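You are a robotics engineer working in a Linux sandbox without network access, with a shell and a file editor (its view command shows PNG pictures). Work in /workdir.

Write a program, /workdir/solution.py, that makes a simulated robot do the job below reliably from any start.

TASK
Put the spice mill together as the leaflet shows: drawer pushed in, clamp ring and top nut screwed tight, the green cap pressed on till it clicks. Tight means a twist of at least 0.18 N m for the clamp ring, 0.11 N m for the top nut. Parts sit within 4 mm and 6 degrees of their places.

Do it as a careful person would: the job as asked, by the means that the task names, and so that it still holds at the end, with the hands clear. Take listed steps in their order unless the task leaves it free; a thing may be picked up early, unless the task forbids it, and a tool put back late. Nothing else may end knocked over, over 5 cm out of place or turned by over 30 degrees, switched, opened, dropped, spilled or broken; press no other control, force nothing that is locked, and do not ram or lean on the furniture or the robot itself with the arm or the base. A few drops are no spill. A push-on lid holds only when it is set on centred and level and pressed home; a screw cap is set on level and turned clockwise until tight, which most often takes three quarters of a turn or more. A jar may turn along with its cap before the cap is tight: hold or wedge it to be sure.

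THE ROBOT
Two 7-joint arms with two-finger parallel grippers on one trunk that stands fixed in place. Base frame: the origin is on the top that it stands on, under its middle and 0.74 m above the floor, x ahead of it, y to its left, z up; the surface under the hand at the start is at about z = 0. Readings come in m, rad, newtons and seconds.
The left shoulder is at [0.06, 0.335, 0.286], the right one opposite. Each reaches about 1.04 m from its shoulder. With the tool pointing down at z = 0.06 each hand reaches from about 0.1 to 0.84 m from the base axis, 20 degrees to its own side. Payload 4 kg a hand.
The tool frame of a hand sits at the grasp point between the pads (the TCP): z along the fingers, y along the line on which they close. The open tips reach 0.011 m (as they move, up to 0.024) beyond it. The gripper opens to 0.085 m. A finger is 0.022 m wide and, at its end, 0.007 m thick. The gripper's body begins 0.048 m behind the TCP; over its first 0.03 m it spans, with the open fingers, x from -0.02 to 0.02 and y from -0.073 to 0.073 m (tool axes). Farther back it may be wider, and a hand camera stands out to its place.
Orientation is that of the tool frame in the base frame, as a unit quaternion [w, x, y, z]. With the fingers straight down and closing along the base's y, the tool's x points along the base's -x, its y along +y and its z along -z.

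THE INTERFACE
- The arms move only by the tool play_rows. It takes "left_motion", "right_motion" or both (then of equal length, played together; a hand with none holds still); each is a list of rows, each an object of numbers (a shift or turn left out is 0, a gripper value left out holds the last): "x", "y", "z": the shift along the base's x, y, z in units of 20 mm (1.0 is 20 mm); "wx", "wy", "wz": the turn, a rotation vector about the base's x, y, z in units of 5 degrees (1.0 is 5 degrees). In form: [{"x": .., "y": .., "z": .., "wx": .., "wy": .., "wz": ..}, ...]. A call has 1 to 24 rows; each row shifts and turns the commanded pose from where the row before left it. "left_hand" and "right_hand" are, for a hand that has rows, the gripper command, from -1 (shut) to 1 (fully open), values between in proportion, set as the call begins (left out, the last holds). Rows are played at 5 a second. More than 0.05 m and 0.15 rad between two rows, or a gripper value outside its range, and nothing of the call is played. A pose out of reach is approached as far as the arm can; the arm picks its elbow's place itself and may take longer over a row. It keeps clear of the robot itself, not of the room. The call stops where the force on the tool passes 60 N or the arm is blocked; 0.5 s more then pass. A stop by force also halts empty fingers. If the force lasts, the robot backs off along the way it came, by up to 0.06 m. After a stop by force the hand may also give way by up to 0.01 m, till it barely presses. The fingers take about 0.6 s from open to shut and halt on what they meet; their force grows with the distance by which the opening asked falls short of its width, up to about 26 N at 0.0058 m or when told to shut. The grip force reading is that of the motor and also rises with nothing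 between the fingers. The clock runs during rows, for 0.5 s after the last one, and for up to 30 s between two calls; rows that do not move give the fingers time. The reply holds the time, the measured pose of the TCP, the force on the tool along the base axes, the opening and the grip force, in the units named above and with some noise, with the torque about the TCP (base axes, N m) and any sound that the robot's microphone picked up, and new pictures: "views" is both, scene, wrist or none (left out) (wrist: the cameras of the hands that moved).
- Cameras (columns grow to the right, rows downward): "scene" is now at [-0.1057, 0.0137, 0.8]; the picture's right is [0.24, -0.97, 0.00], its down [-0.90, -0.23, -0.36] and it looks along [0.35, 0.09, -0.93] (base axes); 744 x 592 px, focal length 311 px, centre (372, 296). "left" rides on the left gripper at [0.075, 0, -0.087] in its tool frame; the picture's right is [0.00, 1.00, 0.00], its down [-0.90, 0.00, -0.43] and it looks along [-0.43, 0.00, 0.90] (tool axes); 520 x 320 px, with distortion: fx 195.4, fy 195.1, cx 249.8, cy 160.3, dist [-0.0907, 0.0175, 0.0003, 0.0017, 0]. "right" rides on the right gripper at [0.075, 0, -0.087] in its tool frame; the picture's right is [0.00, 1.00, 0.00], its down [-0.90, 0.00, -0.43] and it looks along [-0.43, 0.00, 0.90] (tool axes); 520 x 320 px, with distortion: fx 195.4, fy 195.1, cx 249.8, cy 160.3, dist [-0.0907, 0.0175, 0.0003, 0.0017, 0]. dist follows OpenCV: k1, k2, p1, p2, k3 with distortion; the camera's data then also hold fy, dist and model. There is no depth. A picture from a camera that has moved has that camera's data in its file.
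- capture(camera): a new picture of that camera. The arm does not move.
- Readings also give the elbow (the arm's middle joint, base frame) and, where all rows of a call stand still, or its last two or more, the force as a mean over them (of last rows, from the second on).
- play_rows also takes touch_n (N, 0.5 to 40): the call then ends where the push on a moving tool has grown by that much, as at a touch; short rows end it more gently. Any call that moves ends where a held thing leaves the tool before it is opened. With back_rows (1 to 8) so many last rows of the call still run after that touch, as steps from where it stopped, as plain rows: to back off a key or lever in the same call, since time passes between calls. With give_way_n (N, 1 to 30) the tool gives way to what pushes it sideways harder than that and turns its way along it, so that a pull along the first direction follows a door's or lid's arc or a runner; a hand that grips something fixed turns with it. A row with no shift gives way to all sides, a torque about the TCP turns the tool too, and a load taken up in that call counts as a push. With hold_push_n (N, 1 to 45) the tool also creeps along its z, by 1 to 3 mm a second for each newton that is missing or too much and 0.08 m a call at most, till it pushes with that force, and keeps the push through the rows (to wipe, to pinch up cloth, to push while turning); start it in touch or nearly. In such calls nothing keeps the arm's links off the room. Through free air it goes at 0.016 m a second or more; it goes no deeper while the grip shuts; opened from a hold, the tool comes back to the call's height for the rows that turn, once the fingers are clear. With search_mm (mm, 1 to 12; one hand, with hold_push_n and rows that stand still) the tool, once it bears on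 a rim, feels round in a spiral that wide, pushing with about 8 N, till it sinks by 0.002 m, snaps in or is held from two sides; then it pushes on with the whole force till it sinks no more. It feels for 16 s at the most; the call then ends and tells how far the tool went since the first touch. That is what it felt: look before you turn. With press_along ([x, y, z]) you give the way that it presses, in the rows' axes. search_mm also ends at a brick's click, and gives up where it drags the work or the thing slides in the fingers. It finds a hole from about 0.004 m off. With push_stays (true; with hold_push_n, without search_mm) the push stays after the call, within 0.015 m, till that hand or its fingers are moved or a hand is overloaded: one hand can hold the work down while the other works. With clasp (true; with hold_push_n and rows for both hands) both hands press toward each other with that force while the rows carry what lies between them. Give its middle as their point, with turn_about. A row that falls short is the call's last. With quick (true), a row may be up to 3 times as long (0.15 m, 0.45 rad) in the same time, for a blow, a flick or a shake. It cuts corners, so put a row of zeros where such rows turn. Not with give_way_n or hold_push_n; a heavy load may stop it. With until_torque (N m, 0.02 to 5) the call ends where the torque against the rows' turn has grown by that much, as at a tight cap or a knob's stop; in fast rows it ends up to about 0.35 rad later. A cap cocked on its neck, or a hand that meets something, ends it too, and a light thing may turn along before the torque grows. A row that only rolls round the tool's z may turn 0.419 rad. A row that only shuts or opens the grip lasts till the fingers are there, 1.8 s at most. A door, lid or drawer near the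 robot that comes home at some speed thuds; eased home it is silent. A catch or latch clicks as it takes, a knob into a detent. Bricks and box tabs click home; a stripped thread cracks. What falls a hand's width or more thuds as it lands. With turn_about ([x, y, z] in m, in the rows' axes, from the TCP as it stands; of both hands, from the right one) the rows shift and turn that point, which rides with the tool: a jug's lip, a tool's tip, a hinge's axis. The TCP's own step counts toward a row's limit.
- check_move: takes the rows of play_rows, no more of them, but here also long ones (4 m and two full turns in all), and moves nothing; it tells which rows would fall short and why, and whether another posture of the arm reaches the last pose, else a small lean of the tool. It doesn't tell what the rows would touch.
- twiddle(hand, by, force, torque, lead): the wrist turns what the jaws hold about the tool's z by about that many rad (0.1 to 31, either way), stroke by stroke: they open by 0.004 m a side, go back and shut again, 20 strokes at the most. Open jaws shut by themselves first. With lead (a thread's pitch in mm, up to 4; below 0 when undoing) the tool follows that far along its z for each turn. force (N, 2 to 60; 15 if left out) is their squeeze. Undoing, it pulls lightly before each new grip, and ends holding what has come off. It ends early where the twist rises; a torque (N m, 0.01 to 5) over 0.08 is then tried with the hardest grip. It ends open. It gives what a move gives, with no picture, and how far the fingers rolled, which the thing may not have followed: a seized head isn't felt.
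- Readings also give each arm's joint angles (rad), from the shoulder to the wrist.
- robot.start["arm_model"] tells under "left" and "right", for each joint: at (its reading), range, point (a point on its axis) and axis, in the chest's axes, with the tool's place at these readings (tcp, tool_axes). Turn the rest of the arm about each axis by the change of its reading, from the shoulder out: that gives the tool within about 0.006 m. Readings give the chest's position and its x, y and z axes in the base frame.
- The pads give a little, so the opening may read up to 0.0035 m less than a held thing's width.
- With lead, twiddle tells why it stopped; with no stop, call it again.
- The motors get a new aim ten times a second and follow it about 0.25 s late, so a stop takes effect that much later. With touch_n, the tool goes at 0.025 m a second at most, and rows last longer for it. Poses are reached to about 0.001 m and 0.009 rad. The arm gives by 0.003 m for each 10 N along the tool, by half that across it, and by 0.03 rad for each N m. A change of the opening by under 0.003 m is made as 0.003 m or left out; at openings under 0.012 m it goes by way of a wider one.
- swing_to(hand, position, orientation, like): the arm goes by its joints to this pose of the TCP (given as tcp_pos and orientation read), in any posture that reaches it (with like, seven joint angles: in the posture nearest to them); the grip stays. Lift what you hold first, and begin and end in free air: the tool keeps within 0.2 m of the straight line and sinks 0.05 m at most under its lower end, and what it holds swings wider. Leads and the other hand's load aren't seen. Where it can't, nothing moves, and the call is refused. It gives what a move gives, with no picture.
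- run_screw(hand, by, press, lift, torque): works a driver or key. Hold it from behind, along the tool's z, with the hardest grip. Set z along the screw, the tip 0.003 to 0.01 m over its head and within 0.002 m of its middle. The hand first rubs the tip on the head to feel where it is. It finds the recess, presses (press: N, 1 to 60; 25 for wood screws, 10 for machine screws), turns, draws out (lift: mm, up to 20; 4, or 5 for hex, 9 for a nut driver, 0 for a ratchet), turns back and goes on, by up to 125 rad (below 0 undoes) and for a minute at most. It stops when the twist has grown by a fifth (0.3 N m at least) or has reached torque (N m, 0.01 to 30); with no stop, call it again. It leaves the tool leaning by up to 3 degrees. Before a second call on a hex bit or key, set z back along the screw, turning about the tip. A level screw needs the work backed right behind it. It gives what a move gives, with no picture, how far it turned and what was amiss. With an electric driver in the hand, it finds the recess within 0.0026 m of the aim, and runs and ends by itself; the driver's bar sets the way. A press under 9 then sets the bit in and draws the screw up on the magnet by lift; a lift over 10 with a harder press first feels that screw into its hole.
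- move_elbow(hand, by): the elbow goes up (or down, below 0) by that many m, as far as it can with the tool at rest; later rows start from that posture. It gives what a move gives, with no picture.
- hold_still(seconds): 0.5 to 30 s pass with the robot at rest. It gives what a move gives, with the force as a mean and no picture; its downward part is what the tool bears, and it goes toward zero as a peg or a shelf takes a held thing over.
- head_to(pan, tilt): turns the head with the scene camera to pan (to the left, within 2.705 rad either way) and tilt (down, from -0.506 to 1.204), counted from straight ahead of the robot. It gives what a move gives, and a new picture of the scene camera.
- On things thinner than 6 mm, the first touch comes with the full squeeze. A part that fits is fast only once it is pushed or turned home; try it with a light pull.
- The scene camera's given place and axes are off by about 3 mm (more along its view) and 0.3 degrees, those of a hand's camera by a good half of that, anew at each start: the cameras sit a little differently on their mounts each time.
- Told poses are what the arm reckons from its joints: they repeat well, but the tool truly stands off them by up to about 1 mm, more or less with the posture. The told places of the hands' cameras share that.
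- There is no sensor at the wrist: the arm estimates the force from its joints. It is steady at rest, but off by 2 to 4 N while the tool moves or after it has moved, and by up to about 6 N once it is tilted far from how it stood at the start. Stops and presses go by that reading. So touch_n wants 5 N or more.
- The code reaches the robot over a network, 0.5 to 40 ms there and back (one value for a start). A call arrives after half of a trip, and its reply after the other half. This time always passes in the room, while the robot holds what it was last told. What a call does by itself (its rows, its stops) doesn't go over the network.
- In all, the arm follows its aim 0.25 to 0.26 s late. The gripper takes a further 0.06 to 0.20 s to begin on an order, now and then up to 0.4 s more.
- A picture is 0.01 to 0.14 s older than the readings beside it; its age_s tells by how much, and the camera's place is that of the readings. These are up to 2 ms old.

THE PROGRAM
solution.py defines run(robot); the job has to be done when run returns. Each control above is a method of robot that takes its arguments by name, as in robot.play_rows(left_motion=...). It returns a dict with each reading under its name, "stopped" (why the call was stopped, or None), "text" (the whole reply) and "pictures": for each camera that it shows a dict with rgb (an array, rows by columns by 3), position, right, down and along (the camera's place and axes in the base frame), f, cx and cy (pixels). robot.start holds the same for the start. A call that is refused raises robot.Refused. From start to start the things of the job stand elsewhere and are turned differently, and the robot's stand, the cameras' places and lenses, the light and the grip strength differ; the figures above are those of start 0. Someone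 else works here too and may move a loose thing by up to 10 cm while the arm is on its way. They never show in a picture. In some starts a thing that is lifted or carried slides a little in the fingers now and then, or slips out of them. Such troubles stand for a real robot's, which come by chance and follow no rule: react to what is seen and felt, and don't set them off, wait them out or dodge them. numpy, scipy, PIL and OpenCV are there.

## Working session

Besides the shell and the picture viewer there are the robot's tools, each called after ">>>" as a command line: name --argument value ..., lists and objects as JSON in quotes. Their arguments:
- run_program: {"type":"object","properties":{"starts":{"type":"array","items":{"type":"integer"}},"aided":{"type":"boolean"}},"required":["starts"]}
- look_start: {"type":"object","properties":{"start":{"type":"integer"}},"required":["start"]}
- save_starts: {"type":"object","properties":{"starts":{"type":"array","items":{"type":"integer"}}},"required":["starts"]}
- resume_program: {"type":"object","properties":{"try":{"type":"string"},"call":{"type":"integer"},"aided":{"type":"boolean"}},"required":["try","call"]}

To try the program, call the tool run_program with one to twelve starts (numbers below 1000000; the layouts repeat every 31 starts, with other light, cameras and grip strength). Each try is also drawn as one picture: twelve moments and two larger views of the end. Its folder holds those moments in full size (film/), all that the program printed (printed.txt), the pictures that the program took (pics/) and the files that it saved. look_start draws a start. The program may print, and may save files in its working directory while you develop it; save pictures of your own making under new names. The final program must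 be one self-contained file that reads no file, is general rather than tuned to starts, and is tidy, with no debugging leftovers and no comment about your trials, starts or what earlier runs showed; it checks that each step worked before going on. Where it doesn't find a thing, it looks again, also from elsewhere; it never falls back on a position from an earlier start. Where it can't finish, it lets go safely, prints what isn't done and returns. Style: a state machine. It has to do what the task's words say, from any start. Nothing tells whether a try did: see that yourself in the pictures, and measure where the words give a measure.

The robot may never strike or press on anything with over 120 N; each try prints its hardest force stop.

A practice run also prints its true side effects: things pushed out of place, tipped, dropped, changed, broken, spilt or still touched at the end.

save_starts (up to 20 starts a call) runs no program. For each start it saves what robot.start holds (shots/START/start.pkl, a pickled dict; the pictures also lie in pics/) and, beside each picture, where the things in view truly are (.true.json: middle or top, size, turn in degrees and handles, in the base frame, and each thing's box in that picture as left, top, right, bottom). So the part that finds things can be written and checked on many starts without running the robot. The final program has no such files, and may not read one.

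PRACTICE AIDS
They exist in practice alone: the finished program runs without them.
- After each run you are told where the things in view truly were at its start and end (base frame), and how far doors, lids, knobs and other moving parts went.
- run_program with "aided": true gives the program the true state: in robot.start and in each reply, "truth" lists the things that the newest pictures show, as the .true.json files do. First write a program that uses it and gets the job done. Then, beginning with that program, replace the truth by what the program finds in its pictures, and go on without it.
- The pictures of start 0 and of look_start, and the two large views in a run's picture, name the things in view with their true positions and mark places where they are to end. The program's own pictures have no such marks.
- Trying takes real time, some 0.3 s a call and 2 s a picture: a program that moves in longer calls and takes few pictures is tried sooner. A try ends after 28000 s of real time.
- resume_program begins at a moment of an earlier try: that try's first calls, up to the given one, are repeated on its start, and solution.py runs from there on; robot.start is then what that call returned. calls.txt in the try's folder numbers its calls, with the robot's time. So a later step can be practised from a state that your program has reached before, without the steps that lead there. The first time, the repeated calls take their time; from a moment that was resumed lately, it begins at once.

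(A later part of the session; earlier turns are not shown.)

```bash
cd /workdir; cat src/j_*.py
```

```text
# ----------------------------------------------------------------------------
# Handling parts and fitting them (heights of a fit are given in mm above the seat)
# ----------------------------------------------------------------------------

THREAD_TRAVEL = 6
LIFT = 0.035


class Fitter(Scout):
    """Takes parts, moves them and puts them on the mill."""

    def __init__(self, robot):
        super().__init__(robot)
        self.doubts = []

    # ---- taking and setting down ----

    def close_on(self, grasp):
        """Closes a hand on a part; draws it back again if the part is not there."""
        hand, part = grasp.hand, grasp.part
        tool = grasp.tool(part.pose)
        self.travel(hand, tool.shifted(-Planner.APPROACH * tool.z), grasp.opening)
        if self.advance(hand, tool) < 2.5 * MM and not self.rig.grip(hand, 0) and grasp.held:
            grasp.hold = grasp.hold.shifted(((hand.pose.inv @ part.pose).p - grasp.hold.p) * [1, 0, 1])
            return True
        self.back_off(hand, grasp.opening)
        return False

    def lift(self, grasp):
        grasp.hand.load = grasp
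        if grasp.part is self.world.in_holder:
            self.world.in_holder = None
        self.slide(grasp.hand, grasp.hand.aim.shifted(LIFT * EZ))

    def see_hold(self, grasp, view):
        """Corrects how a part sits in the fingers, from a picture of it."""
        part, hold = grasp.part, grasp.hold
        spin = 0.1 if part.round else 2
        prior = freedom(3, (4, 4, spin)) if grasp.handle.width < 7 else freedom((2, 0.3, 0.2), (0.1, 0.1, spin))
        fit = find_shape(part.shape, view.masked([]), [hold], grid(1, 8, 0, 0), prior, view.tool)
        if fit.support >= FAINT:
            grasp.hold = fit.pose
        return fit

    def pick(self, part, goals=None):
        """Lifts a part in a grasp that it can be fitted with; stands it on a free spot first where that is needed."""
        for _ in range(7):
            self.inspect(part)
            grasp = None
            if part.pose.tilt < 2 or part is self.world.in_holder:
                grasp, _ = self.planner.choose(part, part.fitting_handles, [0], goals)
            if grasp is None:
                self.restage(part)
            elif self.close_on(grasp):
                self.see_hold(grasp, self.look(grasp.hand, part))
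                self.lift(grasp)
                return grasp
        raise Mishap('the %s cannot be picked up' % part.name)

    def set_down(self, hand, goal):
        grasp = hand.load
        tool = grasp.tool(goal)
        self.travel(hand, tool.shifted(0.02 * EZ))
        if self.advance(hand, tool.shifted(-2 * MM * EZ), 7, 3 * MM) > 12 * MM:
            raise Mishap('something lies where the %s was to go' % grasp.part.name)
        hand.load = None
        self.world.note(grasp.part, goal)
        self.back_off(hand, grasp.opening)

    def move_part(self, part, goals):
        """Moves a part to one of the poses that `goals(grasp)` lists; clears a neighbour if there is no room."""
        for _ in range(4):
            grasp, goal = self.planner.choose(part, part.handles, PITCHES, goals)
            if grasp is None:
                self.clear_round(part)
            elif self.close_on(grasp):
                self.lift(grasp)
                self.set_down(grasp.hand, goal)
                return
            self.inspect(part)
        raise Mishap('the %s cannot be moved' % part.name)

    def clear_round(self, part):
        """Moves the nearest loose part that can be taken away from this one."""
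        world = self.world
        gaps = {other: gap_between(part.shape, part.pose, other.shape, other.pose, 0.06) for other in world.parts.values()
                if other.pose and not other.fitted and other not in (part, world.box, world.in_holder)}
        for other in sorted((other for other in gaps if gaps[other] < 0.06), key=gaps.get):
            self.inspect(other)
            grasp, goal = self.planner.choose(other, other.handles, PITCHES, self.planner.stagings(other))
            if grasp and self.close_on(grasp):
                self.lift(grasp)
                self.set_down(grasp.hand, goal)
                return
        raise Mishap('no grasp gets at the ' + part.name)

    def restage(self, part):
        self.move_part(part, self.planner.stagings(part))

    def put_back(self, hand):
        """Takes what a hand holds clear of the mill and sets it down."""
        grasp, world = hand.load, self.world
        part = grasp.part
        part.pose = hand.pose @ grasp.hold
        if world.box.pose and length(level(part.middle - world.box.pose.p)) < 0.12:
            rise = world.mill_top() + 0.015 - part.pose(part.shape.points)[:, 2].min()
            self.slide(hand, hand.aim.shifted(max(rise, 0.01) * EZ), stride=0.008)
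        if part.name == 'spindle':
            holder = world.fixtures['holder'][1]
            del world.fixtures['holder']
            world.in_holder = part
            goals = [(0, Pose(holder.p, about(EZ, yaw))) for yaw in range(0, 360, 30)]
        else:
            goals = self.planner.stagings(part)(grasp)
        goal = self.planner.easiest(grasp, goals)
        if goal is None:
            raise Mishap('there is no room to set the %s down' % part.name)
        self.set_down(hand, goal)

    def withdraw(self):
        """Empties both hands safely and parks them."""
        for hand in sorted(self.rig.hands, key=lambda hand: hand.load is not None):
            if hand.load and not hand.load.held:
                hand.load.part.pose, hand.load = None, None
            if hand.load:
                self.put_back(hand)
            elif self.world.way_room(hand, [hand.pose], hand.opening) < 0.02:
                self.back_off(hand, hand.opening + 8 * MM)
            self.park(hand)

    # ---- the box and its drawer ----

    def place_box(self):
        """Has the box stand flat where both hands can work on it, and measures the cameras against it."""
        world, box = self.world, self.world.box
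        self.inspect(box)
        self.find_front()
        site, blockers = self.planner.site()
        world.reserved = [(MILL_ROOM, site), (DRAWER_ROOM, site)]
        for part in blockers:
            self.inspect(part)
            self.restage(part)
        if site is not box.pose:
            self.move_part(box, lambda grasp: [(0, site)])
        for hand in self.rig.hands:
            self.calibrate(hand)
        box.fitted = True

    def insert_drawer(self):
        """Sets the drawer most of the way into the box."""
        world, drawer = self.world, self.world.parts['drawer']

        def before_box(out, rise=4 * MM):
            return world.seat(drawer) @ Pose([0, -out, rise])

        grasp = self.pick(drawer, lambda grasp: [(0, before_box(DRAWER_OUT))])
        hand = grasp.hand
        for _ in range(3):
            self.hover(grasp, lambda: grasp.tool(before_box(DRAWER_OUT, 0.07)))
            self.hover(grasp, lambda: grasp.tool(before_box(DRAWER_OUT)))
            start = grasp.tool(before_box(DRAWER_OUT))
            self.slide(hand, start)
            self.advance(hand, grasp.tool(before_box(DRAWER_LEFT)))
            self.see_mill(self.look(hand))
            if length(hand.pose(grasp.hold.p) - before_box(DRAWER_LEFT).p) < 0.012:
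                drawer.pose, drawer.fitted, hand.load = before_box(DRAWER_LEFT, 0), True, None
                self.back_off(hand, grasp.opening)
                return
            self.slide(hand, start)
        world.box.fitted = False
        raise Mishap('the drawer does not go into the box')

    def drawer_gap(self):
        """How far the drawer stands out."""
        world, drawer, view = self.world, self.world.parts['drawer'], None
        for _ in range(3):
            box = world.box.pose
            view = self.look_at(drawer, box([0, -0.05, 0.04]), 0.06, EZ - 0.7 * box.R[:, 1], view)
            if self.see_mill(view) and self.see_seated(view, drawer):
                return -world.seat(drawer).inv(drawer.pose.p)[1]
        raise Mishap('the drawer is not to be seen')

    def push_drawer(self):
        """Pushes the drawer home by its knob."""
        for _ in range(4):
            gap = self.drawer_gap()
            if gap < 1.5 * MM:
                self.world.reserved = [(MILL_ROOM, self.world.box.pose)]
                return
            hand, start = self.planner.drawer_push(gap + 0.012)
            inward = self.world.box.pose.R[:, 1]
            self.travel(hand, start.shifted(0.03 * EZ), 0)
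            if self.advance(hand, start) < 3 * MM:
                self.slide(hand, start.shifted((gap + 0.0135) * inward), stride=0.004)
                self.slide(hand, hand.aim.shifted(-0.015 * inward))
            self.back_off(hand, 0)
        raise Mishap('the drawer does not shut')

    # ---- parts that go on from above ----

    def hover(self, grasp, place):
        """Holds a part at `place()`, which goes by the mill, and sees both from there."""
        world, hand = self.world, grasp.hand
        for _ in range(4):
            self.travel(hand, place())
            if not grasp.held:
                raise Mishap('the %s slipped out of the fingers' % grasp.part.name)
            view = self.look(hand)
            if self.see_mill(view):
                for part in (world.parts['lid'], world.parts['crank']):
                    if part.fitted:
                        self.see_seated(view, part)
                self.see_hold(grasp, view)
                if length(place().p - hand.aim.p) < 0.012:
                    return
            else:
                self.find_mill()
        raise Mishap('the mill does not stay in sight')

    def aim(self, grasp, entry):
        """Brings a part just over where it first may touch the mill; gives the tool's pose with the part seated."""
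        world, hand, spin = self.world, grasp.hand, self.planner.spin(grasp)

        def seated():
            return grasp.tool(Pose(world.seat(grasp.part).p, spin))

        self.hover(grasp, lambda: lookout(seated(), entry))
        for height in (entry + 12, entry + 4):
            self.slide(hand, seated().shifted(height * MM * EZ))
        return seated()

    def put_on(self, part, entry, slack=3, rest=0, twist=0):
        """Lowers a part till it bears within `slack` of `rest`; gives the hand, which still holds it."""
        grasp = self.pick(part)
        hand = grasp.hand
        for _ in range(3):
            seated = self.aim(grasp, entry)
            if self.feel_in(hand, seated.shifted(rest * MM * EZ), slack * MM, twist):
                return hand
            self.slide(hand, hand.aim.shifted((seated.p[2] + (entry + 12) * MM - hand.aim.p[2]) * EZ), stride=0.008)
        raise Mishap('the %s does not go on' % part.name)

    def feel_in(self, hand, goal, slack, twist):
        """Lowers the load till it bears near the goal, and feels round for the hole wherever it bears earlier."""
        beyond = 4 * MM
        for _ in range(8):
            short = self.advance(hand, Pose([*hand.aim.p[:2], goal.p[2] - beyond], hand.aim.R), 5, 1.5 * MM) - beyond
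            if short < MM - beyond:
                before = self.world.box.pose
                return self.see_mill(self.look(hand)) and length(self.world.box.pose.p - before.p) < 3 * MM
            if short < slack:
                return True
            if not self.peck(hand, goal, twist):
                break
        return False

    def peck(self, hand, seat, twist):
        """Dabs the load on a rim, each time where the hole is now likeliest, till it sinks."""
        steps = np.arange(-20, 21) * 0.2 * MM
        places = np.stack(np.meshgrid(steps, steps), -1)
        chance = (1 + ((places / [MM, 0.7 * MM]) ** 2).sum(-1) / 4) ** -3
        rim, place, lag = hand.pose.p[2], np.zeros(2), level(hand.aim.p - hand.pose.p)
        axis = (seat @ hand.load.hold).p

        def pose(height, degrees):
            tool = Pose(level(seat([*place, 0])) + (rim + height * MM) * EZ, seat.R)
            return tool.turned(about(EZ, degrees), axis + tool.p - seat.p).shifted(lag)

        for k in range(30):
            turns = np.linspace(-twist, twist, 2 * twist // 7 + 1) * (-1) ** k
            lifted = hand.aim.shifted((rim + 2 * MM - hand.aim.p[2]) * EZ)
            way = [lifted] * 2 + hand.straight(lifted, pose(2.5, turns[0])) + [pose(2.5, turns[0]), pose(-0.5, turns[0])]
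            expect_no_stop(self.rig.play({hand: way + [pose(-2.5, degrees) for degrees in turns]}))
            if hand.pose.p[2] < rim - 1.5 * MM:
                return True
            lagging = level(hand.aim.p - hand.pose.p)
            tried = place + (seat.R.T @ (lag - lagging))[:2]
            lag = (lag + lagging) / 2
            chance *= 1 - 0.9 * np.exp(-(np.linalg.norm(places - tried, axis=-1) / (0.55 * MM)) ** 4)
            place = places.reshape(-1, 2)[np.argmax(ndimage.gaussian_filter(chance, 1.8))]
        return False

    def settle(self, hand):
        """Counts what a hand holds as seated on the mill."""
        grasp, hand.load = hand.load, None
        grasp.part.pose = Pose(self.world.seat(grasp.part).p, about(EZ, (hand.pose @ grasp.hold).yaw))
        grasp.part.fitted = True
        return grasp

    def leave(self, hand, part, opening):
        """Lets go of a part on the mill and makes sure by sight that it stays there."""
        world = self.world
        self.back_off(hand, opening, 0.03)
        self.travel(hand, lookout(hand.aim, max(0.0, world.mill_top() - hand.aim.p[2]) / MM + 20))
        view = self.look(hand)
        for _ in range(2):
            if self.see_mill(view) and self.see_seated(view, part):
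                return
            view = self.look_at(part, radius=0.06, unlike=view)
        seat, part.pose, part.fitted = part.pose, None, False
        self.survey(CLEAR)
        if part.pose:
            raise Mishap('the %s came off the mill' % part.name)
        part.pose, part.fitted = seat, True
        self.doubts.append('the %s was felt to go on, but could not be seen on its seat' % part.name)

    def fit(self, part, **heights):
        hand = self.put_on(part, **heights)
        self.leave(hand, part, self.settle(hand).opening)

    def press_on(self, part, entry):
        """Presses a part home till it clicks."""
        grasp = self.pick(part)
        hand = grasp.hand
        for _ in range(4):
            seated, snaps = self.aim(grasp, entry), self.rig.snaps
            for force in (12, 18):
                self.advance(hand, seated.shifted(-8 * MM * EZ), force, MM)
                if self.rig.snaps > snaps:
                    self.leave(hand, part, self.settle(hand).opening)
                    return
            self.slide(hand, seated.shifted((entry + 12) * MM * EZ), stride=0.005)
        raise Mishap('the %s does not click' % part.name)

    # ---- screwing ----

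    def reach_for(self, part):
        """Sets a hand's open fingers round a part on the mill's axis."""
        self.find_mill()
        handle = part.handles[0]
        p = self.world.seat(part)(handle.point(handle.low + 3)) + tip_reach(handle.width * MM) * EZ
        hand = min(self.rig.hands, key=lambda hand: length(hand.shoulder - p))
        tool = Pose(p, hand.unrolled(p, -EZ))
        self.travel(hand, tool.shifted(Planner.APPROACH * EZ), (handle.width + 14) * MM)
        if self.advance(hand, tool) > 3 * MM:
            raise Mishap('the fingers do not get round the ' + part.name)
        return hand

    def stop_crank(self, hand):
        """Puts the other hand's shut fingers in the crank's way, so that the spindle cannot turn along."""
        other = self.rig.other(hand)
        self.see_seated(self.look(hand), self.world.parts['crank'])
        tool = self.planner.crank_stop(other)
        self.travel(other, tool.shifted(-Planner.APPROACH * tool.z), 0, alone=False)
        self.slide(other, tool, stride=0.008)

    def tighten(self, part, lead, torque):
        """Screws a part down till the twist has twice reached this torque at the end of its thread."""
        hand = next((hand for hand in self.rig.hands if hand.load), None)
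        if hand:
            self.settle(hand)
        else:
            hand = self.reach_for(part)
        other, axis = self.rig.other(hand), hand.pose.p
        braced = self.world.parts['crank'].fitted
        if braced:
            self.stop_crank(hand)
        thread, tight = 2 * np.pi * THREAD_TRAVEL / lead, 0
        while tight < 2:
            if part.screwed > 2 * thread + 9:
                raise Mishap('the %s does not get tight' % part.name)
            reply = self.rig.twiddle(hand, by=3 if tight else 9, force=20, torque=torque, lead=lead)
            part.screwed += abs(reply['fingers rolled'])
            if reply['stopped'] and 'torque asked' not in reply['stopped']:
                raise Mishap(reply['stopped'])
            tight = tight + 1 if reply['stopped'] else 0
            self.slide(hand, Pose([*axis[:2], hand.aim.p[2]], frame(-EZ, hand.aim.R[:, 0])))
        if braced:
            self.back_off(other, 0)
        if part.screwed < 0.7 * thread:
            raise Mishap('the %s jams on its thread' % part.name)
        self.leave(hand, part, (part.handles[0].width + 14) * MM)

    # ---- the crank's place ----

    def crank_error(self):
        """How far the crank has to turn to point as the leaflet shows it."""
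        world, crank, view = self.world, self.world.parts['crank'], None
        for _ in range(3):
            view = self.look_at(crank, world.seat(crank).p, 0.07, unlike=view)
            if self.see_mill(view) and self.see_crank(view):
                return wrap(world.box.pose.yaw - crank.pose.yaw)
        raise Mishap('the crank is not to be seen')

    def turn_crank(self):
        """Leads the crank round by its knob, loosely between the fingers, and centres it by shutting them."""
        width = self.world.parts['knob'].handles[0].width * MM
        for _ in range(5):
            error = self.crank_error()
            if abs(error) < 2:
                return
            hand, way = self.planner.crank_way(error)
            self.travel(hand, way[0].shifted(Planner.APPROACH * EZ), width + 0.012)
            if self.advance(hand, way[0]) < 3 * MM:
                expect_no_stop(self.rig.play({hand: way}, {hand: width + 4 * MM}))
                expect_no_stop(self.rig.grip(hand, width - MM))
                self.world.turn_crank(way[-1].yaw - way[0].yaw)
            self.back_off(hand, width + 0.012)
        raise Mishap('the crank does not stay in its place')


def lookout(tool, height):
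    """A pose from which the hand's camera sees what was between the fingers, from 30 mm over this height."""
    return tool.shifted((height + 30) * MM * EZ - 0.035 * unit(level(tool.R[:, 0])))
```

```bash
cd /workdir; cat rv.py; cat both; cat sub.py; ls runs; ls shots | head -40
```

```text
"""offline replay of a kept view: w,v,hand = replay(run, n)"""
import glob,pickle,json,sys,time,os
from PIL import Image
_d=open('/workdir/dbg.py').read().replace("open('log.txt', 'a')","open('/dev/stdout', 'a')")
exec(compile(''.join(open(f).read() for f in sorted(glob.glob('/workdir/src/[a-y]_*.py')))+_d,'all.py','exec'))
from vis0 import tile,load
_s=open('/workdir/dev.py').read(); exec(_s[_s.index('def overlay'):])
class Fake:
    Refused=KeyError
    def __init__(s): s.start=load('/workdir/shots/0/start.pkl')
def rundir(r): return glob.glob('/workdir/runs/%s*'%r)[0]
def world(d):
    f=Fake(); f.start['arm_model']=d['arm_model']; s=Spy(f); s.T=d['T']; s.n=d['n']; w=Dev(s); revive(w,d); return w
def replay(r,n):
    v=kept('%s/v%03d'%(rundir(r),n)); w=world(v.d['world']); return w,v,getattr(w.rig,v.d['hand'])
def marked(r,n): return world(load(glob.glob('%s/mark_%03d_*'%(rundir(r),n))[0]))
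def views(r): return sorted(int(f[-7:-4]) for f in glob.glob(rundir(r)+'/v*.pkl'))
#!/bin/sh
export OMP_NUM_THREADS=1 OPENBLAS_NUM_THREADS=1
python3 $1 $2 > /tmp/o1 2>&1 & python3 $1 $3 > /tmp/o2 2>&1; wait; cat /tmp/o1 /tmp/o2
def sub(path, *pairs):
    s=open(path).read()
    for a,b in pairs:
        assert s.count(a)==1,(path,a,s.count(a))
        s=s.replace(a,b)
    open(path,'w').write(s)
002_start1
003_start0
004_start0
005_start0
006_start11
006_start13
007_start0
007_start11
007_start7
008_start0
008_start1
008_start13
008_start2
008_start5
008_start7
009_start10
009_start5
010_start10
011_start10
012_start10
013_start10
014_start10
015_start10
016_start10
017_start10
018_start10
019_start10
020_start10
021_start10
022_start10
023_start10
024_start10
025_start10
026_start10
027_start10
028_start31
028_start33
028_start35
028_start36
028_start40
028_start43
028_start44
028_start45
029_start2
029_start8
0
1
10
11
12
13
14
15
2
3
4
5
6
7
8
9
```

```bash
cd /workdir; cp -r src bak/04; cat runs/029_start8/log.txt | cut -c1-220; ls runs/029_start8 | grep -v '^v' ; sed -n '/def overlay/,$p' dev.py
```

```text
STATE SURVEY call 0 t 0.0 real 0
     box at [188  53  53] tilt 0/0 err [-0.1 -0.1 -0. ] yaw 89.8
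     drawer at [212 418  32] tilt 0/0 err [ 1.3 -0.7 -0.1] yaw 0.1
     burr ring at [183 309  23] tilt 0/0 err [ 0.9 -0.1 -0. ]
     clamp ring at [161 204  20] tilt 0/0 err [ 0.7  0.3 -0. ]
     spindle at [340 220  77] tilt 0/0 err [-0.1 -0.1 -0.5]
     hopper at [ 399 -156   35] tilt 0/0 err [-2.5 -0.4 -0.1]
     lid at [ 313 -298   24] tilt 0/0 err [-2.1  0.1 -0.1]
     thrust washer at [337 144  16] tilt 0/0 err [-0.4 -0.5 -0. ]
     crank at [ 224 -129   35] tilt 0/0 err [-2.1  0.2 -0.3] yaw -0.0
     lock collar at [263 275  16] tilt 0/0 err [ 0.5 -0.9 -0. ]
     top nut at [ 267 -205   20] tilt 0/0 err [-2.1 -0.3 -0.5]
     knob at [ 151 -269   25] tilt 0/0 err [-1.   0.  -0.1]
     cap at [  54 -135    6] tilt 0/0 err [ 0.2 -0.3 -0.5]
STATE BOX call 28 t 51.3 real 119
  #41 t128 inspect box at [187  52  53] tilt 0/0 err [-1.2 -0.7  0. ] yaw 89.8 q 0.34(t0) 0.30(t0)
  #52 t174 front at [187  52  53] tilt 0/0 err [-1.2 -0.7  0. ] yaw -0.2
  #55 t182 close_on box left pitch 0 open 59 now 44.4 True
  #60 t191 set_down box [299.  10.  53.] tilt 0
  #69 t212 calib left [ 0.3 -0.1 -1.9] at [299   9  53] tilt 0/0 err [-0.6  0.5 -0. ] yaw 0.1
  #79 t242 calib right [ 1.1  2.5 -1.9] at [300  10  53] tilt 0/0 err [-0.4  0.8 -0. ] yaw 0.0
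STATE DRAWER call 79 t 242.5 real 373
  #86 t260 inspect drawer at [211 419  32] tilt 0/0 err [ 0.5 -0.2  0. ] yaw 0.0 q 0.33(t0) 0.31(t0)
  #89 t270 close_on drawer left pitch -15 open 19 now 4.8 True
  #91 said: stopped in row 15 (left hand): the held thing left the tool; the commanded pose is now the measured one
  RAISE stopped in row 15 (left hand): the held thing left the tool; the commanded pose is now the measured one
MISHAP in DRAWER call 91
STATE RECOVER call 91 t 275.4 real 433
  #96 t290 mill True ['0.71/338'] moved [ 0.1 -0.6] at [300   9  53] tilt 0/0 err [-0.3  0.2  0. ] yaw 0.3
     drawer at [312 390  32] tilt 0/0 err [-0.1 -0.1 -0. ] yaw 0.2
     burr ring at [182 309  23] tilt 0/0 err [ 0.2 -0.2 -0. ]
     clamp ring at [160 204  20] tilt 0/0 err [-0.3  0.1 -0. ]
     spindle at [340 219  78] tilt 0/0 err [-0.  -1.2 -0.5]
     hopper at [ 401 -156   35] tilt 0/0 err [ 0.3  0.2 -0.1]
     lid at [ 315 -297   24] tilt 0/0 err [ 0.3  0.7 -0.1]
     thrust washer at [337 144  16] tilt 0/0 err [ 0.4 -0.9  0. ]
     crank at [ 226 -128   35] tilt 0/0 err [ 0.1  1.  -0.3] yaw -0.6
     lock collar at [263 275  16] tilt 0/0 err [ 0.4 -0.5  0. ]
     top nut at [ 269 -205   20] tilt 0/0 err [ 0.1  0.4 -0.5]
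     knob at [ 153 -268   25] tilt 0/0 err [ 0.8  0.8 -0.1]
     cap at [  54 -134    6] tilt 0/0 err [ 0.3  1.2 -0.5]
STATE DRAWER call 119 t 325.6 real 545
  #125 t375 inspect drawer at [312 390  32] tilt 0/0 err [-0.1 -0.1  0.1] yaw 0.2 q 0.30(t0) 0.31(t0)
  #128 t389 close_on drawer left pitch 0 open 19 now 4.8 True
  #133 t396 set_down drawer [332. 370.  32.] tilt 0
  #137 t406 inspect drawer at [331 369  32] tilt 0/0 err [0.1 0.3 0. ] yaw 0.1 q 0.39(t0) 0.33(t0)
  #140 t420 close_on drawer left pitch 0 open 20 now 6.7 True
  #141 t421 hold drawer change [-0.3  0.2  0. ] [ 1.  -0.3  0.1] ['0.64/450'] at [330 369  32] tilt 1/0 err [-0.6  0.2  0.1] yaw 0.0
  #144 t427 mill True ['0.69/346'] moved [-0.4  0.5] at [299  10  53] tilt 0/0 err [-0.7  0.6  0. ] yaw 0.1
  #144 t427 hold drawer change [ 1.6 -0.8 -0.6] [ 0.3 -0.7  0.3] ['0.38/432'] at [173 -26 114] tilt 1/3 err [ 1.8 -1.3  6.3] yaw -0.1
  #146 t429 mill True ['0.68/229'] moved [-0.1  0.2] at [299  10  53] tilt 0/0 err [-0.7  0.8  0. ] yaw 0.1
  #146 t429 hold drawer change [-0.3  0.2  0.3] [-0.1 -0.1  0.3] ['0.38/433'] at [171 -24  47] tilt 0/4 err [ 2.1 -0.9  6.2] yaw -0.4
  #149 t432 mill True ['0.69/243'] moved [5.2 1.1] at [304  11  53] tilt 0/0 err [-0.5 -0.   0.1] yaw -0.6
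  #152 t435 mill True ['0.70/341'] moved [ 0.2 -0.1] at [305  11  53] tilt 0/0 err [-0.3 -0.1  0.1] yaw -0.5
  #152 t435 hold drawer change [-0.3  0.2  1.6] [-0.   0.2  0.2] ['0.39/427'] at [176 -23 112] tilt 0/5 err [ 1.1 -0.2  4.8] yaw -1.0
  #154 t437 mill True ['0.67/238'] moved [0.1 0.2] at [305  11  53] tilt 0/0 err [-0.2  0.   0.1] yaw -0.6
  #154 t437 hold drawer change [-0.5  0.5  1.6] [-0.9  0.1 -0.1] ['0.44/435'] at [177 -23  46] tilt 1/4 err [0.8 0.2 3. ] yaw -1.4
  #157 t440 mill True ['0.71/279'] moved [4.3 1.1] at [309  12  53] tilt 0/0 err [0.1 0.1 0.1] yaw 0.1
  #160 t443 mill True ['0.71/352'] moved [-0.4 -0.4] at [309  12  53] tilt 0/0 err [-0.4 -0.2  0.1] yaw 0.2
  #160 t443 hold drawer change [0.1 0.5 0.3] [-1.5  0.1 -0.2] ['0.48/367'] at [181 -24 113] tilt 2/4 err [ 0.6 -0.   3.1] yaw -0.7
  #162 t445 mill True ['0.70/281'] moved [-0.   0.2] at [309  12  53] tilt 0/0 err [-0.4 -0.   0.1] yaw 0.1
  #162 t445 hold drawer change [ 0.1 -0.1 -0.4] [-0.6  0.  -0.1] ['0.51/383'] at [182 -25  48] tilt 1/2 err [ 0.6 -0.   2.9] yaw -0.9
  #165 t448 mill True ['0.71/289'] moved [11.1  2.8] at [320  15  53] tilt 0/0 err [-0.3  0.7  0.2] yaw -0.6
  RAISE the drawer does not go into the box
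MISHAP in DRAWER call 166
STATE RECOVER call 166 t 449.9 real 756
  #171 t460 set_down drawer [332. 370.  32.] tilt 0
     box at [320  14  53] tilt 0/0 err [0.1 0.5 0. ] yaw -0.6
     drawer at [332 369  32] tilt 0/0 err [0.5 0.5 0. ] yaw -0.6
     burr ring at [182 309  23] tilt 0/0 err [ 0.1 -0.1 -0. ]
     clamp ring at [160 205  20] tilt 0/0 err [ 0.1  0.6 -0. ]
     spindle at [340 220  78] tilt 0/0 err [-0.1 -0.4 -0.5]
     hopper at [ 401 -156   35] tilt 0/0 err [ 0.1 -0.1 -0.1]
     lid at [ 315 -298   24] tilt 0/0 err [ 0.1  0.5 -0. ]
     thrust washer at [337 145  16] tilt 0/0 err [0.3 0.1 0. ]
     crank at [ 226 -128   35] tilt 0/0 err [-0.1  0.8 -0.3] yaw 0.1
     lock collar at [264 276  16] tilt 0/0 err [ 0.6 -0.5  0. ]
     top nut at [ 269 -205   20] tilt 0/0 err [-0.   0.3 -0.5]
     knob at [ 153 -268   25] tilt 0/0 err [ 0.7  0.6 -0. ]
     cap at [  54 -134    6] tilt 0/0 err [ 0.4  0.8 -0.5]
STATE BOX call 197 t 502.1 real 879
  #207 t567 inspect box at [320  14  53] tilt 0/0 err [ 0.1  0.4 -0. ] yaw -0.6 q 0.38(t0) 0.36(t0)
  #213 t587 front at [320  14  53] tilt 0/0 err [ 0.1  0.4 -0. ] yaw -0.6
  #221 t608 calib left [ 0.3 -0.3 -1.8] at [320  14  53] tilt 0/0 err [ 0.   0.2 -0. ] yaw -0.5
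  #231 t638 calib right [ 1.   2.4 -1.9] at [320  15  53] tilt 0/0 err [ 0.1  0.7 -0. ] yaw -0.6
STATE DRAWER call 231 t 638.9 real 1080
  #238 t661 inspect drawer at [331 369  32] tilt 0/0 err [0.1 0.5 0. ] yaw -0.3 q 0.30(t0) 0.31(t0)
  #241 t672 close_on drawer left pitch 0 open 20 now 6.7 True
  #242 t673 hold drawer change [-0.3  0.3 -0.9] [ 1.2 -0.2 -0. ] ['0.69/438'] at [331 368  33] tilt 1/1 err [ 0.  -0.1 -0. ] yaw -0.3
  #245 t679 mill True ['0.69/337'] moved [-0.   0.2] at [320  15  53] tilt 0/0 err [ 0.1  0.8 -0. ] yaw -0.5
  #245 t679 hold drawer change [1.3 0.3 1.5] [-1.4 -0.4  0.1] ['0.51/391'] at [193 -25 111] tilt 1/3 err [ 0.2 -1.1  4.4] yaw 0.1
  #247 t681 mill True ['0.68/244'] moved [-0.4  0.1] at [320  15  53] tilt 0/0 err [-0.2  0.9 -0. ] yaw -0.6
  #247 t681 hold drawer change [-0.2 -0.4  0. ] [-0.2 -0.4  0.3] ['0.50/374'] at [194 -23  47] tilt 0/1 err [ 0.5 -0.3  3.8] yaw -0.9
  #250 t684 mill True ['0.68/254'] moved [4.8 1.3] at [325  16  53] tilt 0/0 err [-0.4  0.3 -0. ] yaw -0.3
  #253 t687 mill True ['0.68/347'] moved [ 0.1 -0.2] at [325  16  53] tilt 0/0 err [-0.3  0.  -0. ] yaw -0.3
  #253 t687 hold drawer change [0.1 0.3 0.5] [-0.5  0.2 -0. ] ['0.48/375'] at [198 -23 112] tilt 1/2 err [ 0.8 -0.9  4.1] yaw -0.7
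  #255 t689 mill True ['0.68/267'] moved [-0.3  0.1] at [324  16  53] tilt 0/0 err [-0.6  0.2 -0. ] yaw -0.4
  #255 t689 hold drawer change [-0.1 -0.1 -0.1] [-0.2 -0.2  0. ] ['0.51/371'] at [198 -22  47] tilt 0/1 err [-0.  -0.2  4.2] yaw -0.2
  #258 t692 mill True ['0.70/261'] moved [13.5  3.4] at [338  20  53] tilt 0/0 err [-0.1  0.6 -0. ] yaw -0.3
  #261 t695 mill True ['0.70/351'] moved [0.2 0.1] at [338  20  53] tilt 0/0 err [ 0.1  0.8 -0.1] yaw -0.2
  #261 t695 hold drawer change [0.  0.3 0.3] [0.  0.1 0.1] ['0.49/373'] at [212 -19 113] tilt 0/2 err [ 0.6 -0.7  4.6] yaw -0.2
  #263 t697 mill True ['0.71/269'] moved [-0.3  0.1] at [338  20  53] tilt 0/0 err [-0.2  0.8 -0. ] yaw -0.3
  #263 t697 hold drawer change [-0.  -0.1  0. ] [-0.2  0.  -0. ] ['0.51/375'] at [212 -19  47] tilt 0/2 err [ 0.3 -0.8  4.2] yaw -0.2
  #266 t700 mill True ['0.71/276'] moved [4.2 1. ] at [342  21  53] tilt 0/0 err [-0.   0.8 -0. ] yaw -0.1
  RAISE the drawer does not go into the box
MISHAP in DRAWER call 267
STATE RECOVER call 267 t 701.7 real 1186
  #272 t713 set_down drawer [330. 370.  32.] tilt 0
     box at [342  20  53] tilt 0/0 err [0.5 0.4 0.1] yaw -0.1
     drawer at [329 369  32] tilt 0/0 err [ 0.3 -0.4 -0. ] yaw 0.3
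     burr ring at [182 309  23] tilt 0/0 err [ 0.4 -0.3 -0. ]
     clamp ring at [160 204  20] tilt 0/0 err [ 0.3  0.1 -0. ]
     spindle at [340 220  78] tilt 0/0 err [ 0.3 -0.2 -0.5]
     hopper at [ 402 -156   35] tilt 0/0 err [ 0.6 -0.2 -0.1]
     lid at [ 315 -298   24] tilt 0/0 err [ 0.4  0.5 -0. ]
     thrust washer at [337 145  16] tilt 0/0 err [ 0.1 -0.2  0. ]
     crank at [ 225 -129   35] tilt 0/0 err [-0.6  0.4 -0.3] yaw -0.4
     lock collar at [264 276  16] tilt 0/0 err [ 0.6 -0.5 -0. ]
     top nut at [ 269 -205   20] tilt 0/0 err [-0.  -0.1 -0.5]
     knob at [ 153 -268   25] tilt 0/0 err [ 0.8  0.7 -0.1]
     cap at [  55 -134    6] tilt 0/0 err [ 1.   0.8 -0.5]
STATE BOX call 298 t 754.1 real 1309
  #308 t818 inspect box at [342  21  53] tilt 0/0 err [ 0.4  0.6 -0.1] yaw -0.2 q 0.37(t0) 0.35(t0)
  #314 t837 front at [342  21  53] tilt 0/0 err [ 0.4  0.6 -0.1] yaw -0.2
  #317 t847 close_on box left pitch 0 open 59 now 44.9 True
  #322 t854 set_down box [320.  10.  53.] tilt 0
  #330 t871 calib left [ 0.6 -0.4 -1.9] at [321  10  53] tilt 0/0 err [-0.3  0.1 -0. ] yaw -0.5
  #340 t901 calib right [ 1.2  2.4 -1.9] at [321  11  53] tilt 0/0 err [-0.1  0.7 -0. ] yaw -0.6
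STATE DRAWER call 340 t 901.0 real 1511
  #347 t923 inspect drawer at [333 371  32] tilt 0/0 err [ 4.3  2.3 -0. ] yaw 0.5 q 0.31(t0) 0.27(t0)
  #350 t932 close_on drawer left pitch 0 open 20 now 6.7 True
  #351 t933 hold drawer change [-5.1 -0.1 -0.2] [ 1.  -0.2 -0.1] ['0.64/397'] at [329 368  32] tilt 1/1 err [0.1 0.3 0.2] yaw 0.6
  #355 t941 mill True ['0.69/345'] moved [ 0.1 -0.4] at [321  10  53] tilt 0/0 err [-0.1  0.3 -0. ] yaw -0.5
  #355 t941 hold drawer change [-0.5 -0.7  1.5] [ 0.9 -0.1  0.3] ['0.68/437'] at [193  43 111] tilt 1/1 err [ 1.3  0.3 -2.1] yaw 0.1
  #357 t943 mill True ['0.61/244'] moved [-0.1  0.5] at [321  11  53] tilt 0/0 err [-0.1  0.8 -0.1] yaw -0.5
  #357 t943 hold drawer change [-0.1 -0.2  0.4] [ 0.1  0.  -0. ] ['0.63/416'] at [192  43  46] tilt 0/2 err [ 0.9  0.3 -2.1] yaw -0.3
  #360 t949 mill True ['0.64/352'] moved [ 0.1 -0.1] at [321  11  53] tilt 0/0 err [-0.   0.6 -0.1] yaw -0.5
STATE PUSH_DRAWER call 362 t 952.0 real 1590
  #367 t968 mill True ['0.74/320'] moved [ 0.7 -0.8] at [322  10  53] tilt 0/0 err [ 0.7 -0.1  0. ] yaw -0.8
  #367 t968 seated drawer True ['0.60/247'] at [271  23  42] tilt 0/0 err [ 0.5 -0.5  0. ] yaw -0.3
  #383 t1012 mill True ['0.74/319'] moved [-0.2  0.3] at [321  10  53] tilt 0/0 err [0.5 0.2 0.1] yaw -0.6
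  #383 t1012 seated drawer True ['0.54/140'] at [303  14  42] tilt 0/0 err [ 1.8 -0.2  0.2] yaw -0.6
STATE BURR_RING call 383 t 1012.0 real 1649
  #385 t1014 inspect burr ring at [182 309  23] tilt 0/0 err [ 0.4 -0.1 -0. ] q 0.42(t0)
  #388 t1023 close_on burr ring right pitch 0 open 50 now 36.0 True
  #389 t1024 hold burr ring change [-0.6 -0.   0. ] [0. 0. 0.] ['0.60/135'] at [182 310  23] tilt 0/0 err [ 0.2  0.6 -0. ]
  #392 t1029 mill True ['0.68/209'] moved [-0.5  0.6] at [321  11  53] tilt 0/0 err [0.  0.7 0.1] yaw -0.7
  #392 t1029 hold burr ring change [-0.1 -0.   0. ] [0. 0. 0.] ['0.58/136'] at [303 -19 135] tilt 0/0 err [ 0.1 -0.1 -0.3]
  #395 t1034 feel_in True [-0.  -0.9 -0.1] F [ 1.  -1.3  0.7]
  #400 t1038 mill True ['0.74/211'] moved [ 0.2 -0.3] at [321  10  53] tilt 0/0 err [0.2 0.4 0.1] yaw -0.7
  #400 t1038 seated burr ring True ['0.58/113'] at [322  10  89] tilt 0/0 err [ 0.8 -0.8  0.1]
STATE CLAMP_RING call 400 t 1038.9 real 1688
  #409 t1073 inspect clamp ring at [161 204  21] tilt 6/0 err [0.7 0.1 0.5] q 0.37(t8) 0.46(t6)
  #417 t1102 close_on clamp ring right pitch 0 open 68 now 53.5 True
  #422 t1109 set_down clamp ring [190. 170.  20.] tilt 0
  #425 t1111 inspect clamp ring at [189 169  20] tilt 0/0 err [ 0.3 -0.3  0.1] q 0.44(t0)
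  #428 t1118 close_on clamp ring right pitch 0 open 68 now 53.3 True
  #429 t1119 hold clamp ring change [ 0.1 -0.   0. ] [0. 0. 0.] ['0.48/263'] at [189 169  20] tilt 0/0 err [ 0.2 -0.2  0. ]
  #432 t1123 mill True ['0.66/182'] moved [-0.2  0.1] at [321  11  53] tilt 0/0 err [0.  0.6 0.1] yaw -0.7
  #432 t1123 hold clamp ring change [-0.7 -0.   0. ] [0. 0. 0.] ['0.52/261'] at [302 -21 138] tilt 0/0 err [-0.7 -0.9 -0.4]
  #435 t1127 feel_in True [-0.8 -0.4 -0.4] F [ 0.2 -0.6  1.1]
STATE TIGHTEN_CLAMP_RING call 435 t 1127.7 real 1787
  #436 said: fingers rolled: 9.006 | strokes: 4
  #438 said: fingers rolled: 9.006 | strokes: 4
  #440 said: fingers rolled: 1.571 | strokes: 4 | stopped: the twist at the wrist rose to the torque asked for
  #442 said: fingers rolled: 0.0 | strokes: 2 | stopped: the twist at the wrist rose to the torque asked for
  #448 t1251 mill True ['0.14/195', '0.88/126', '0.89/126'] moved [-0.  -0.4] at [321  10  53] tilt 0/0 err [-0.   0.2  0.1] yaw -0.4
  #448 t1251 seated clamp ring True ['0.56/148'] at [322  10  96] tilt 0/0 err [0.5 0.3 0.1]
END DONE [] t 1251.5 real 2044
calls.txt
film
film.png
joints.txt
log.txt
mark_000_SURVEY.pkl
mark_028_BOX.pkl
mark_079_DRAWER.pkl
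mark_091_RECOVER.pkl
mark_119_DRAWER.pkl
mark_166_RECOVER.pkl
mark_197_BOX.pkl
mark_231_DRAWER.pkl
mark_267_RECOVER.pkl
mark_298_BOX.pkl
mark_340_DRAWER.pkl
mark_362_PUSH_DRAWER.pkl
mark_383_BURR_RING.pkl
mark_400_CLAMP_RING.pkl
mark_435_TIGHTEN_CLAMP_RING.pkl
pics
printed.txt
solution.py
def overlay(view,items,c=None,w=None,size=400,gamma=0.7,col=(0,255,0)):
    c=items[0][1](items[0][0].middle) if c is None else c; w=w or items[0][0].radius*2.3
    uv=view.pixels(c); half=w/view.metres_per_pixel(c)/2/max(0.5,unit(c-view.camera.p)@view.camera.z); k=size/2/half
    M=np.array([[k,0,size/2-k*uv[0]],[0,k,size/2-k*uv[1]]])
    im=cv2.warpAffine(view.rgb,M,(size,size),flags=cv2.INTER_CUBIC); im=np.clip(im,0,255); im=(255*(im/max(60,np.percentile(im,99.5))).clip(0,1)**gamma).astype(np.uint8).copy()
    for sh,pose in items:
        P,T=view.edges(sh,pose,pitch=2)
        for u in view.pixels(pose(P))*k+M[:,2]: cv2.circle(im,(int(u[0]*16),int(u[1]*16)),12,col,-1,cv2.LINE_AA,4)
    return im
def label(im,t): cv2.putText(im,str(t),(3,14),0,0.45,(0,0,0),3); cv2.putText(im,str(t),(3,14),0,0.45,(255,255,0),1); return im
def up(t): return None if t is None else Pose(*t)
def kept(f):
    d=load(f if f.endswith('.pkl') else f+'.pkl'); v=View.__new__(View)
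    v.rgb=d['rgb'].astype(np.float32)/(64 if 'world' in d else 1); v.directions=edge_directions(v.rgb); v.light=v.rgb**GAMMA; v.size=np.array(v.rgb.shape[1::-1]); v.camera=up(d['camera']); v.tool=up(d['tool']); v.focal=d['focal']; v.centre=d['centre']; v.dist=d['dist']
    v.clear=np.unpackbits(d['clear'])[:v.size.prod()].reshape(v.rgb.shape[:2]).astype(bool); v.screens=[]; v.likenesses={}; v.white=d['world']['hands'][d['hand']][2] if 'world' in d else np.full(3,200.); v.d=d; v.name=f.split('/')[-1].replace('.pkl','')
    return v
PARTS={p.name:p for p in mill_parts()}
def full(v,items=(),gamma=0.7,k=1.5):
    im=cv2.resize((255*(v.rgb/255).clip(0,1)**gamma).astype(np.uint8),None,fx=k,fy=k,interpolation=cv2.INTER_CUBIC)
    for sh,pose in items:
        P,T=v.edges(sh,pose,pitch=2.5)
        for u in (v.pixels(pose(P))+.5)*k-.5: cv2.circle(im,(int(u[0]*16),int(u[1]*16)),9,(0,255,0),-1,cv2.LINE_AA,4)
    return label(im,getattr(v,'name',''))
```

```bash
cd /workdir; cat runs/029_start2/log.txt | cut -c1-220; cat runs/029_start2/printed.txt | tail -30 | cut -c1-300
```

```text
STATE SURVEY call 0 t 0.0 real 0
     box at [279  67  53] tilt 0/0 err [0.9 3.4 0.1] yaw -90.4
     drawer at [315 463  32] tilt 0/0 err [0.9 1.5 0. ] yaw -0.0
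     burr ring at [221 341  23] tilt 0/0 err [0.8 0.8 0. ]
     clamp ring at [159  90  20] tilt 0/0 err [-0.6  4.  -0. ]
     spindle at [342 271  78] tilt 0/0 err [ 1.5  0.8 -0.5]
     hopper at [ 451 -107   30] tilt 16/16 err [1.1 3.  0. ]
     lid at [ 315 -244   24] tilt 0/0 err [0.3 3.6 0.1]
     thrust washer at [390 129  16] tilt 0/0 err [2.  0.2 0. ]
     crank at [ 214 -118   35] tilt 0/0 err [-0.7  3.5 -0.2] yaw -0.3
     lock collar at [293 356  16] tilt 0/0 err [1.3 0.6 0. ]
     top nut at [ 137 -269    9] tilt 0/90 err [-1.9  3.3 -5.5]
     knob at [ 210 -328   13] tilt 90/90 err [ 2.8  2.8 -0.2]
     cap at [  99 -101    7] tilt 0/0 err [-1.3  4.  -0.4]
STATE BOX call 29 t 53.7 real 112
  #35 t100 inspect box at [279  64  53] tilt 0/0 err [1.2 0.2 0. ] yaw -90.3 q 0.40(t0)
  #52 t146 front at [279  64  53] tilt 0/0 err [1.2 0.2 0. ] yaw -0.3
  #55 t156 close_on box left pitch 0 open 59 now 44.5 True
  #60 t165 set_down box [321.   4.  53.] tilt 0
  #68 t182 calib left [0.2 0.4 1.2] at [320   3  53] tilt 0/0 err [ 1.3 -0.4 -0. ] yaw 0.2
  #78 t211 calib right [-3.9 -0.9  1.9] at [319   3  53] tilt 0/0 err [ 0.4 -0.3 -0. ] yaw -0.1
STATE DRAWER call 78 t 211.6 real 312
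  #85 t232 inspect drawer at [315 462  32] tilt 0/0 err [0.6 0.8 0.1] yaw 0.3 q 0.39(t0) 0.37(t0)
  #88 t244 close_on drawer left pitch 0 open 20 now 6.6 True
  #89 t245 hold drawer change [-0.3 -0.  -0.2] [ 0.5 -0.2 -0.2] ['0.65/372'] at [314 461  32] tilt 1/1 err [0.3 0.4 0.2] yaw 0.7
  #93 t253 mill True ['0.69/339'] moved [ 1.2 -0.1] at [321   3  53] tilt 0/0 err [ 1.6 -0.4 -0. ] yaw 0.1
  #93 t253 hold drawer change [-0.1 -0.1 -0.2] [-0.8 -0.1 -0. ] ['0.63/365'] at [294 132 113] tilt 1/0 err [ 0.2 -0.2 -0.1] yaw 0.1
  #95 t255 mill True ['0.69/250'] moved [-0.  0.] at [321   3  53] tilt 0/0 err [ 1.5 -0.4 -0. ] yaw -0.1
  #95 t255 hold drawer change [-0.1  0.  -0.1] [-0.3 -0.1  0. ] ['0.64/362'] at [295 132  47] tilt 0/1 err [ 1.2 -0.1  0. ] yaw 0.2
  #98 t261 mill True ['0.66/359'] moved [ 0.1 -0.2] at [321   2  53] tilt 0/0 err [ 1.6 -0.7 -0. ] yaw 0.1
STATE PUSH_DRAWER call 100 t 263.5 real 412
  #105 t277 mill True ['0.73/309'] moved [-1.3 -0.1] at [319   2  53] tilt 0/0 err [ 0.3 -0.7 -0.1] yaw -0.2
  #105 t277 seated drawer True ['0.60/243'] at [310  52  42] tilt 0/0 err [ 0.8 -0.7 -0.2] yaw -0.1
  #119 t315 mill True ['0.68/311'] moved [0.2 0. ] at [319   2  53] tilt 0/0 err [ 0.5 -0.7 -0.1] yaw -0.2
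  #119 t315 seated drawer True ['0.63/138'] at [315  22  41] tilt 0/0 err [ 0.3 -1.3 -0.5] yaw -0.2
STATE BURR_RING call 119 t 315.2 real 493
  #126 t337 inspect burr ring at [221 340  23] tilt 0/0 err [ 1.1 -0.1  0. ] q 0.21(t0) 0.31(t0)
  #131 t355 close_on burr ring right pitch 0 open 50 now 35.9 True
  #132 t355 hold burr ring change [-0.3  0.  -0. ] [-0. -0.  0.] ['0.65/188'] at [222 340  23] tilt 0/0 err [0.1 0.6 0.1]
  #135 t360 mill True ['0.70/207'] moved [-0.1  0.3] at [319   3  53] tilt 0/0 err [ 0.4 -0.4 -0.2] yaw -0.2
  #135 t360 hold burr ring change [-0.   0.1 -0. ] [-0. -0. -0.] ['0.56/186'] at [296 -23 133] tilt 0/0 err [-0.1  0.6 -0. ]
  #139 t365 peck True at 8.1 x 1 [-0.  -0.2]
  #140 t367 feel_in True [ 0.4 -0.1  0.4] F [-1.7  0.8  0.6]
  #145 t373 mill True ['0.80/206'] moved [-0.1  0. ] at [319   3  53] tilt 0/0 err [ 0.3 -0.4 -0.2] yaw -0.2
  #145 t373 seated burr ring True ['0.63/124'] at [319   1  89] tilt 0/0 err [ 0.5 -1.9 -0.2]
STATE CLAMP_RING call 145 t 373.0 real 602
  #153 t395 inspect clamp ring at [160  86  20] tilt 0/0 err [ 0.2 -0.1  0. ] q 0.30(t0) 0.36(t0)
  #160 t421 close_on clamp ring right pitch 0 open 68 now 53.8 True
  #161 t421 hold clamp ring change [0.2 0.  0. ] [ 0.  0. -0.] ['0.46/267'] at [160  86  20] tilt 0/0 err [ 0.4  0.2 -0. ]
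  #164 t425 mill True ['0.72/183'] moved [ 0.2 -0.2] at [319   2  53] tilt 0/0 err [ 0.5 -0.5 -0.3] yaw -0.2
  #164 t425 hold clamp ring change [-0.8 -0.   0. ] [-0.  0.  0.] ['0.49/267'] at [294 -23 138] tilt 0/0 err [-0.4 -0.7 -0.4]
  #167 t430 feel_in True [-0.5 -0.4  0.3] F [-0.9  0.4  0. ]
STATE TIGHTEN_CLAMP_RING call 167 t 430.5 real 678
  #168 said: fingers rolled: 9.006 | strokes: 4
  #170 said: fingers rolled: 9.006 | strokes: 4
  #172 said: fingers rolled: 0.838 | strokes: 2 | stopped: the twist at the wrist rose to the torque asked for
  #174 said: fingers rolled: 0.017 | strokes: 2 | stopped: the twist at the wrist rose to the torque asked for
  #180 t543 mill True ['0.91/126'] moved [0.7 0.6] at [320   3  53] tilt 0/0 err [ 0.1  0.  -0.2] yaw -0.5
  #180 t543 seated clamp ring True ['0.73/148'] at [320   3  96] tilt 0/0 err [-0.2 -0.1 -0.2]
END DONE [] t 543.8 real 1019
DONE []
```

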